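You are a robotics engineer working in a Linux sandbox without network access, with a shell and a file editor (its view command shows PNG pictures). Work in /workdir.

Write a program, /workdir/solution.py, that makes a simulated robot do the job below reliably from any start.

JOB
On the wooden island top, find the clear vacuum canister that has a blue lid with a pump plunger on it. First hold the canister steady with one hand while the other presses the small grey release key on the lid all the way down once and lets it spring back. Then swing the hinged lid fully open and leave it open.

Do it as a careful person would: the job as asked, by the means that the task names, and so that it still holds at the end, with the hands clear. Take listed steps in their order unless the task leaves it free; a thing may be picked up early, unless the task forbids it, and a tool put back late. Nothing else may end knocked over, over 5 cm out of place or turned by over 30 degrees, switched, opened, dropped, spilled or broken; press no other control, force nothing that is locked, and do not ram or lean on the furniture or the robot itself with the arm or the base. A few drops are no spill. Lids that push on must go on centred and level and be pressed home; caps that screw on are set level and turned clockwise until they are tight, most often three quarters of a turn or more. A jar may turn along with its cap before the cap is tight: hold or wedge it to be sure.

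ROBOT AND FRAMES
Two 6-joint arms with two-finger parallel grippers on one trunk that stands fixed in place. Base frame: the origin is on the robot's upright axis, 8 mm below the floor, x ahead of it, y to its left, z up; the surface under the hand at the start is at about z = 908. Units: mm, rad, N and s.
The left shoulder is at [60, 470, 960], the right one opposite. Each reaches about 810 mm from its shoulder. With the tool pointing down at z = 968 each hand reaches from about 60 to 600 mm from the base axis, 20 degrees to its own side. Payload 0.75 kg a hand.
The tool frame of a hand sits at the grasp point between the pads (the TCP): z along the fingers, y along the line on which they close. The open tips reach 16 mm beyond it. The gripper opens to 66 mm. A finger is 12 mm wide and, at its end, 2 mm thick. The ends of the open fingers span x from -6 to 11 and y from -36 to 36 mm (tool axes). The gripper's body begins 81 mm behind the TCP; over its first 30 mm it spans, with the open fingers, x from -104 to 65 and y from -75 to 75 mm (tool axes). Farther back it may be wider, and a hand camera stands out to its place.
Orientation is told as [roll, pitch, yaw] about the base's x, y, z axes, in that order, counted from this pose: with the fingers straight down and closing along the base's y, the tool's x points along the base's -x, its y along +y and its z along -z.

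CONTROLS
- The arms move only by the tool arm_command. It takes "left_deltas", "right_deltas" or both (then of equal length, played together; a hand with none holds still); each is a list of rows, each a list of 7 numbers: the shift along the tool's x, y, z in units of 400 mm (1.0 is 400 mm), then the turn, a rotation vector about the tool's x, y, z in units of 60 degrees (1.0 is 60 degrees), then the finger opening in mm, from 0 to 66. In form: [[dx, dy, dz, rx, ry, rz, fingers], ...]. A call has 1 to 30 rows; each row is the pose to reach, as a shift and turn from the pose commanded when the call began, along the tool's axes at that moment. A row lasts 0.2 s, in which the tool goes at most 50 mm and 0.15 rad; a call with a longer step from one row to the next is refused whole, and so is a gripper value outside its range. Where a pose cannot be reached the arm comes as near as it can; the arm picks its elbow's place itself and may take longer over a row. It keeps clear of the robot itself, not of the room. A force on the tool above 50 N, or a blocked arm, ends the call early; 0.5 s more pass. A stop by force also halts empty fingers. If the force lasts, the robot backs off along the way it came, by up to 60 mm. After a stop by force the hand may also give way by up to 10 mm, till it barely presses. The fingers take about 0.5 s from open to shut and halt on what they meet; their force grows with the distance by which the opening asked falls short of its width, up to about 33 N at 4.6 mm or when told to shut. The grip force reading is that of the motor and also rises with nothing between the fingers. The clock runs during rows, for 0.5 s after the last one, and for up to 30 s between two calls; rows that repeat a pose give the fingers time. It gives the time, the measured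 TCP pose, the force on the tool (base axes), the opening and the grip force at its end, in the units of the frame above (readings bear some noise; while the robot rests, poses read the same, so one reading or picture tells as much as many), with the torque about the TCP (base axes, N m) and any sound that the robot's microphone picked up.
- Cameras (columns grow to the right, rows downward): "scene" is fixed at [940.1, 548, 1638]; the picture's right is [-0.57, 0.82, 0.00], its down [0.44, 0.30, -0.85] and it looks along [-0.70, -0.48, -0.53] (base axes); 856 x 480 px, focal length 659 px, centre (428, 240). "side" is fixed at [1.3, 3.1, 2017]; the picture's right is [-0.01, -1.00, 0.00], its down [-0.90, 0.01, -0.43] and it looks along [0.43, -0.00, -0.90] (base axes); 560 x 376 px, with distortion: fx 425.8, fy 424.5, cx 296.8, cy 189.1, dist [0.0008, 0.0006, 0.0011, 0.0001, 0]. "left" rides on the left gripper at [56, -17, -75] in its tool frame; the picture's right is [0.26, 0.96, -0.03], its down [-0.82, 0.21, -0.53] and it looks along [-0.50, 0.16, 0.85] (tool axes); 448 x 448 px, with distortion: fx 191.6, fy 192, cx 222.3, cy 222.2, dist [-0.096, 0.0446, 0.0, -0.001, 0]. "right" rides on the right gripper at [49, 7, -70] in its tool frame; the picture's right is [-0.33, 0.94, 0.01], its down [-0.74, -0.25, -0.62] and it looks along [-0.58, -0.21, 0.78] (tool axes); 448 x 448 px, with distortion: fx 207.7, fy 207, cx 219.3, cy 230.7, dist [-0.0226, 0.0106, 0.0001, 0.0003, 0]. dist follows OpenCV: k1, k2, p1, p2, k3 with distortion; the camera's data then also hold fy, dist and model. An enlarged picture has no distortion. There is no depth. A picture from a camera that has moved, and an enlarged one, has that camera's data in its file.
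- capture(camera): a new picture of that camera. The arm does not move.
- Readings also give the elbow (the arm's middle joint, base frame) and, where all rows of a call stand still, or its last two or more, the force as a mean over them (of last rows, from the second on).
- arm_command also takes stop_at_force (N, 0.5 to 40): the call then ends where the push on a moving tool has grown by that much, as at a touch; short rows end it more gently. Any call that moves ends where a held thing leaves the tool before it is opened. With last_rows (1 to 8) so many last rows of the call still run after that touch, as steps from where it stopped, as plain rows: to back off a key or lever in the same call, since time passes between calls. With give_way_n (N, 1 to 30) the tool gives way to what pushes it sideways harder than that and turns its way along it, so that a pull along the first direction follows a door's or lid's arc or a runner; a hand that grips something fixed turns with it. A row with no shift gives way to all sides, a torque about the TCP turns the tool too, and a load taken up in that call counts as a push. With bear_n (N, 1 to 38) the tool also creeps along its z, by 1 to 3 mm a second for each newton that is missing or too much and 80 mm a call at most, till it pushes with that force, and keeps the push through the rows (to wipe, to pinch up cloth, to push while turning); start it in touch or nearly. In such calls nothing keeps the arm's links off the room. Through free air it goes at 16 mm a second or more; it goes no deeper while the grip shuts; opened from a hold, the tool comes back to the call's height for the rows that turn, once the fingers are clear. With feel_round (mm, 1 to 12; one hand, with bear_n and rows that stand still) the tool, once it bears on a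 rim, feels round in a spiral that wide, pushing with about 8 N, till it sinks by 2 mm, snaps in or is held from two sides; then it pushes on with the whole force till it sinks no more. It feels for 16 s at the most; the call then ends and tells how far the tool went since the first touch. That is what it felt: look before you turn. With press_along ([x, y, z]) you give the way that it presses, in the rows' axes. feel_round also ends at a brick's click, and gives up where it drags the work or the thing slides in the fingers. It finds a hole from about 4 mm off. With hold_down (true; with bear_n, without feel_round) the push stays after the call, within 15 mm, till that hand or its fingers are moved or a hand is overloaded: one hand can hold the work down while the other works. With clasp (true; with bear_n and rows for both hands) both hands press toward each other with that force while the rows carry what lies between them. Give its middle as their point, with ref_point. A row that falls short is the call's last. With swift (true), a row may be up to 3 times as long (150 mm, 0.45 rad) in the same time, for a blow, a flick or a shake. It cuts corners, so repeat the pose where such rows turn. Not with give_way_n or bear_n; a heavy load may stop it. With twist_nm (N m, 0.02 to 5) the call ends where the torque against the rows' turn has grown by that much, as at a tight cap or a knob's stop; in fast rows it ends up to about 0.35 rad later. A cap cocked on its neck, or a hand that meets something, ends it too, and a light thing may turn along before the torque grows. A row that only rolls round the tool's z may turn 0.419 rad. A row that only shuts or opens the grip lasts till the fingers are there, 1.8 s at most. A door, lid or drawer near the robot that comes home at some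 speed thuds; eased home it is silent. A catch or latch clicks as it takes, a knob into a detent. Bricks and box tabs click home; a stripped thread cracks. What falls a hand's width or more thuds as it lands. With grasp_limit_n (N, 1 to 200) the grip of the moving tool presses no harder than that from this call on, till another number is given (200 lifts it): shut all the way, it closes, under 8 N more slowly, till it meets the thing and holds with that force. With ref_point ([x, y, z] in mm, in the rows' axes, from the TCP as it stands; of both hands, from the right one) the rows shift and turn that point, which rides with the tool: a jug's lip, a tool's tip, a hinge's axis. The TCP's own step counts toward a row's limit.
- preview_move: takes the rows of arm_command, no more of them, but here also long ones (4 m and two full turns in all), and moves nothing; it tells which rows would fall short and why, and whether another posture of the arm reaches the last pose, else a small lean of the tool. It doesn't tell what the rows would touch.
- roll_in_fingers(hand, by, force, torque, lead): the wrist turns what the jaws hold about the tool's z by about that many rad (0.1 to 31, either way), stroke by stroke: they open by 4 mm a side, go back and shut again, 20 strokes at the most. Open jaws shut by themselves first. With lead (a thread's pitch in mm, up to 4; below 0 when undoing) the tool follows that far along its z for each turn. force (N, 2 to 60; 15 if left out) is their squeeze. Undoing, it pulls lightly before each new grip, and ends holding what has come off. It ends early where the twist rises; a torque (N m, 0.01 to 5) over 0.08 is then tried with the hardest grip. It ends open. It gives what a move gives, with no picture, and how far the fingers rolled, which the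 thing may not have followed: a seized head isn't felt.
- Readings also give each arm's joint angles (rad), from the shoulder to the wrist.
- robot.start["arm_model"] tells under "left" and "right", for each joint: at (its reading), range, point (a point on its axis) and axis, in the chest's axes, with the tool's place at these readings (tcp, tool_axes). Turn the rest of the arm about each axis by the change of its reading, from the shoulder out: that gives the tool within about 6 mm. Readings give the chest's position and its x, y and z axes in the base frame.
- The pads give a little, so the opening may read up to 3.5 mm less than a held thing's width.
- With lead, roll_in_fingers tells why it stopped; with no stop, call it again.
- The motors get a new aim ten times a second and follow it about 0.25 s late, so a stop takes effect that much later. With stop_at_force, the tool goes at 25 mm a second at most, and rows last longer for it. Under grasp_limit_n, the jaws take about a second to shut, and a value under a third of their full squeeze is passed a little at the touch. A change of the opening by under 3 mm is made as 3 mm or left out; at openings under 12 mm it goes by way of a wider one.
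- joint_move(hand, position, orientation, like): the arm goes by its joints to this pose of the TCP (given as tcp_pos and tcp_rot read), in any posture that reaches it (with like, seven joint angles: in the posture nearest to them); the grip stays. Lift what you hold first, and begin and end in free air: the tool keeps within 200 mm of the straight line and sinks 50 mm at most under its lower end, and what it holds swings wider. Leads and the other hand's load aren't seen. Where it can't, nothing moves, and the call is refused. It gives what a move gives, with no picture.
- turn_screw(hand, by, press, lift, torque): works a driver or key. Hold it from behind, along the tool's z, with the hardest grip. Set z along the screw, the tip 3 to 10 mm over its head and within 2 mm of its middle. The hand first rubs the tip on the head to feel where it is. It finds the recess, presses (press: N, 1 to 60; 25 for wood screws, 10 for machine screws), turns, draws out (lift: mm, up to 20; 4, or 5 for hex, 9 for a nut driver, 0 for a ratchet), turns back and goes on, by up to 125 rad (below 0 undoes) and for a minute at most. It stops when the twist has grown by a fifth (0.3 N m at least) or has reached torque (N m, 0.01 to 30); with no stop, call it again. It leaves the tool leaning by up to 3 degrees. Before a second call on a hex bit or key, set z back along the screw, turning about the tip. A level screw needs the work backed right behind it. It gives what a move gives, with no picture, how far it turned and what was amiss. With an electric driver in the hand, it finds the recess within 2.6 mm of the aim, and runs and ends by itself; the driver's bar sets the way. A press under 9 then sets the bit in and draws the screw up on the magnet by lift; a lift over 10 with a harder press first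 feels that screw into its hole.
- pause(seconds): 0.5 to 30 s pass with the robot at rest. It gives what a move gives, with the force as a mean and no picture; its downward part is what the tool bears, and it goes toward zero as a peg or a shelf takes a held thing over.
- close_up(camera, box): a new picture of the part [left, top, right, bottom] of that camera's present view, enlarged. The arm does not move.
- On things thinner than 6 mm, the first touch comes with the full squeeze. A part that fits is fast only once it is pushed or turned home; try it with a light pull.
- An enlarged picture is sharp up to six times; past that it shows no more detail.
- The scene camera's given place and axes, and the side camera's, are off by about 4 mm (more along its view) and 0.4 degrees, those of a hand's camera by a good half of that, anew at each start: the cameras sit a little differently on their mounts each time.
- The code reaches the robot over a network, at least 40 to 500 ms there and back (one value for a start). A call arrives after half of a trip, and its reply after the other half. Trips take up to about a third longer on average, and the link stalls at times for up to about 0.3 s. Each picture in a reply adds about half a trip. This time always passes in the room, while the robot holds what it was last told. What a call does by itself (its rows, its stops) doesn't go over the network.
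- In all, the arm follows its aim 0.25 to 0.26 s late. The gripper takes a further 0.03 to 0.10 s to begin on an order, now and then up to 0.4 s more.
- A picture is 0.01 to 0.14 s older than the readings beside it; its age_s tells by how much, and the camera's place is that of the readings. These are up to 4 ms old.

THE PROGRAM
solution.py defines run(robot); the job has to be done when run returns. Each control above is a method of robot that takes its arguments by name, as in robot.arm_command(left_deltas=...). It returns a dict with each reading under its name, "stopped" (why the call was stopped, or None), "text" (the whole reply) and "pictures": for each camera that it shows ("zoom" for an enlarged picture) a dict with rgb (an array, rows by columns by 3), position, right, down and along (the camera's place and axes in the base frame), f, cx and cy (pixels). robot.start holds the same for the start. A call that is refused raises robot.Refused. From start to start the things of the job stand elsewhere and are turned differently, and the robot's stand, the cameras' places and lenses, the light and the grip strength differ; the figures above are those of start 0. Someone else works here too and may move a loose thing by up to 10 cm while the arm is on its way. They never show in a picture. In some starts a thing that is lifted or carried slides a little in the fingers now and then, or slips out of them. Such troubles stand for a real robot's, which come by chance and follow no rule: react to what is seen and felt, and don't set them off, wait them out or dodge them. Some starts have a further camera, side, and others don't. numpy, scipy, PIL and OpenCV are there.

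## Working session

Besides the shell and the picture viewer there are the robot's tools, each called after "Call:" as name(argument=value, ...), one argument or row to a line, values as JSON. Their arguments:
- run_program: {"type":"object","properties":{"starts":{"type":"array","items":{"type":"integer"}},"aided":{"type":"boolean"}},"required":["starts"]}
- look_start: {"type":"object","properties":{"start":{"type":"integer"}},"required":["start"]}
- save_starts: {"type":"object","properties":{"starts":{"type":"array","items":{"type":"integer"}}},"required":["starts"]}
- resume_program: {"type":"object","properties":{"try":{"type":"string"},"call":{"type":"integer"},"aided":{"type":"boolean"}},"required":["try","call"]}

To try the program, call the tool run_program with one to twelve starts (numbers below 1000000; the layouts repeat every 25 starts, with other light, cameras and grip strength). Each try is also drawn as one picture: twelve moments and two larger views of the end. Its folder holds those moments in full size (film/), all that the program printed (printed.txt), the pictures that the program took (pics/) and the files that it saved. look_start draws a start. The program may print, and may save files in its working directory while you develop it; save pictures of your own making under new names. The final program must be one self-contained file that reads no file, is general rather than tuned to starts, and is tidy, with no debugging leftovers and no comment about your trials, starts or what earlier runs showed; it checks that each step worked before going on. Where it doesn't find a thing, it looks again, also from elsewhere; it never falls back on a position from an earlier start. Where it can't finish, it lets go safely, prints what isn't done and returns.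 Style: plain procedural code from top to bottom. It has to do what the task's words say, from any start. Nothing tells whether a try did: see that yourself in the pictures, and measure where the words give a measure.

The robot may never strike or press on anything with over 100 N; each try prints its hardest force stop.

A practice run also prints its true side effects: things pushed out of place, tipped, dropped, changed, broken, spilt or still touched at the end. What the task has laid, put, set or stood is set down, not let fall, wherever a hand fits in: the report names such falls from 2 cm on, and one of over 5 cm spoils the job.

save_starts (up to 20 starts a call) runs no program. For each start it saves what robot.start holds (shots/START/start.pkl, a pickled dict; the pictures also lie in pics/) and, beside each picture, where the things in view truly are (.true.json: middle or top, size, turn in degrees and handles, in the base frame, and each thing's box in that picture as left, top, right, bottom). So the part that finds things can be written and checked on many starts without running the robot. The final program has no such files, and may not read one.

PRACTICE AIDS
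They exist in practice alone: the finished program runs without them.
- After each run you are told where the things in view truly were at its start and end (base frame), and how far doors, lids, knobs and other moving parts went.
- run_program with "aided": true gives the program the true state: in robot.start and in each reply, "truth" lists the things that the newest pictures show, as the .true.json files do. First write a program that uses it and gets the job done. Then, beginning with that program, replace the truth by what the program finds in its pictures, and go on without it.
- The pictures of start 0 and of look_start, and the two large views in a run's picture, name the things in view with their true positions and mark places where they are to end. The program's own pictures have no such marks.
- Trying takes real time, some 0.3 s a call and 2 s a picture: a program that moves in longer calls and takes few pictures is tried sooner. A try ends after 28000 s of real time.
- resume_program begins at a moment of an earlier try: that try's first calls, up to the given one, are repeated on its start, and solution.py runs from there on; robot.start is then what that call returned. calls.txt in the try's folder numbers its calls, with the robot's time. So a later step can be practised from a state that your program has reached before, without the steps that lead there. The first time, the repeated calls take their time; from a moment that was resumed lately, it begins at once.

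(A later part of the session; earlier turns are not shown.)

View /workdir/dev/ends.png

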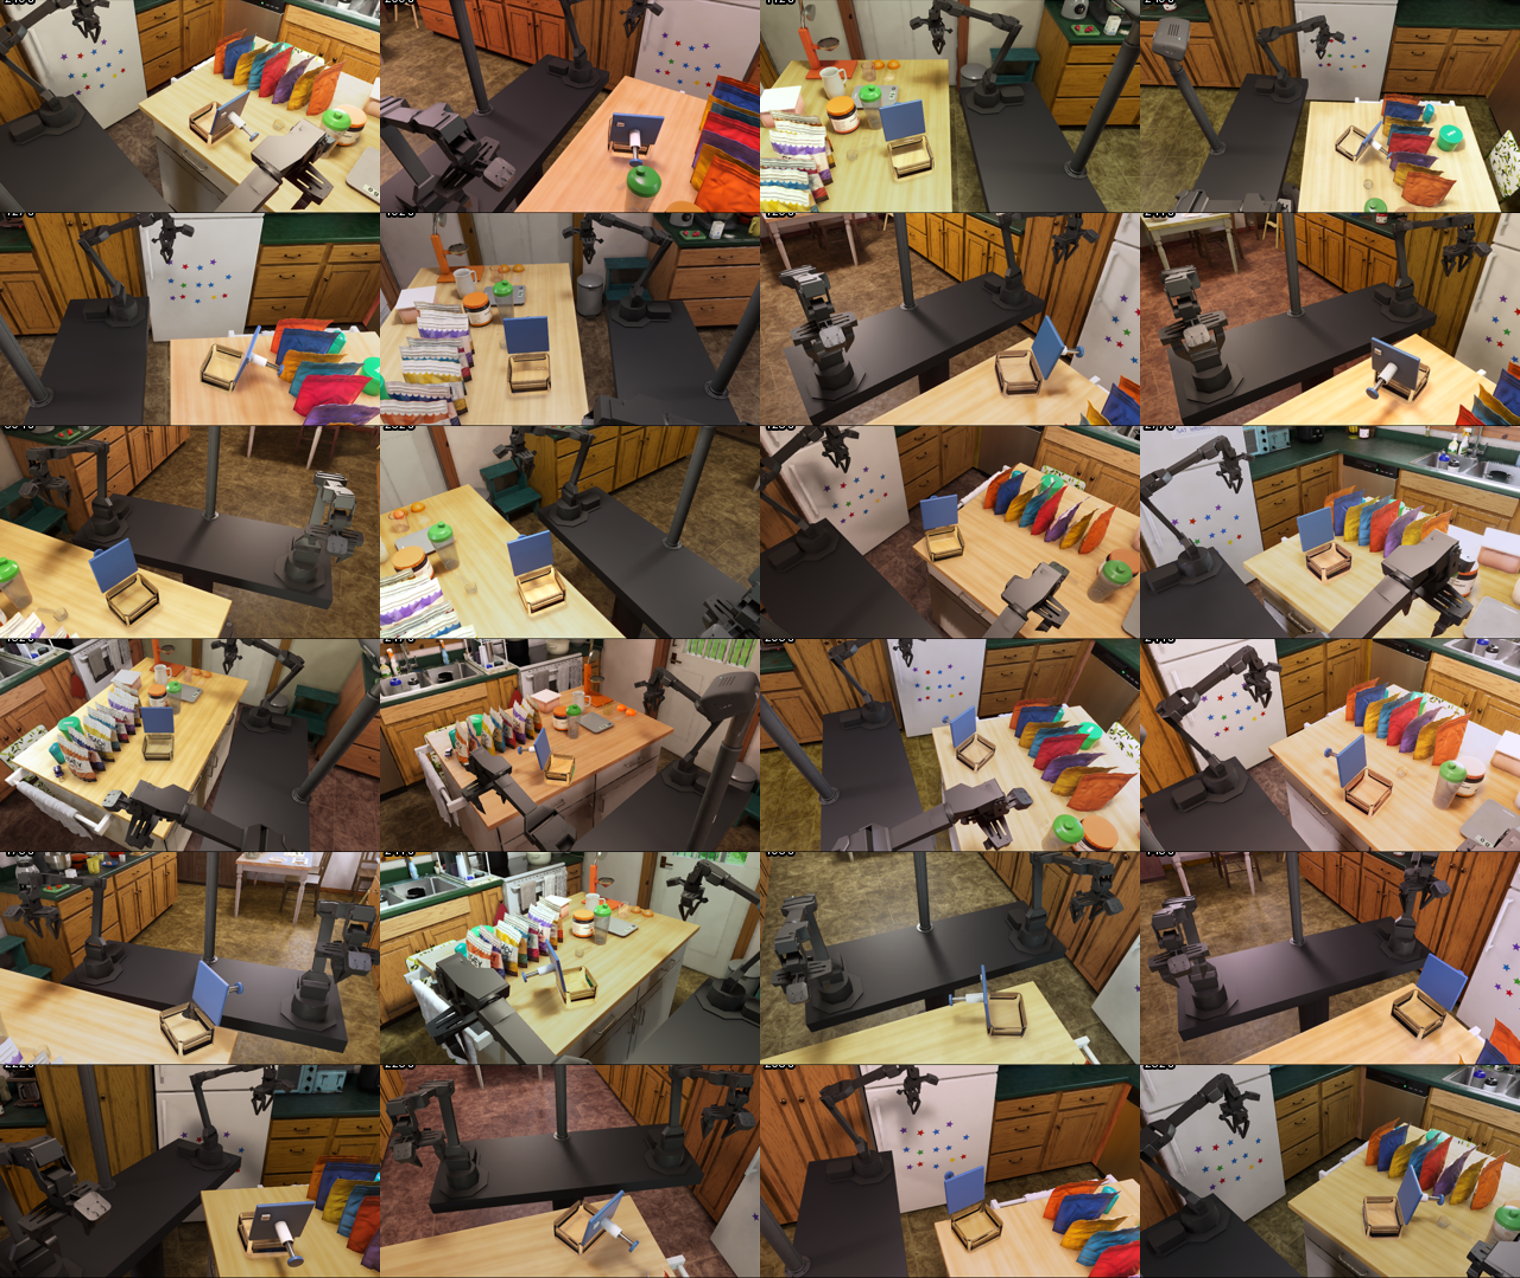

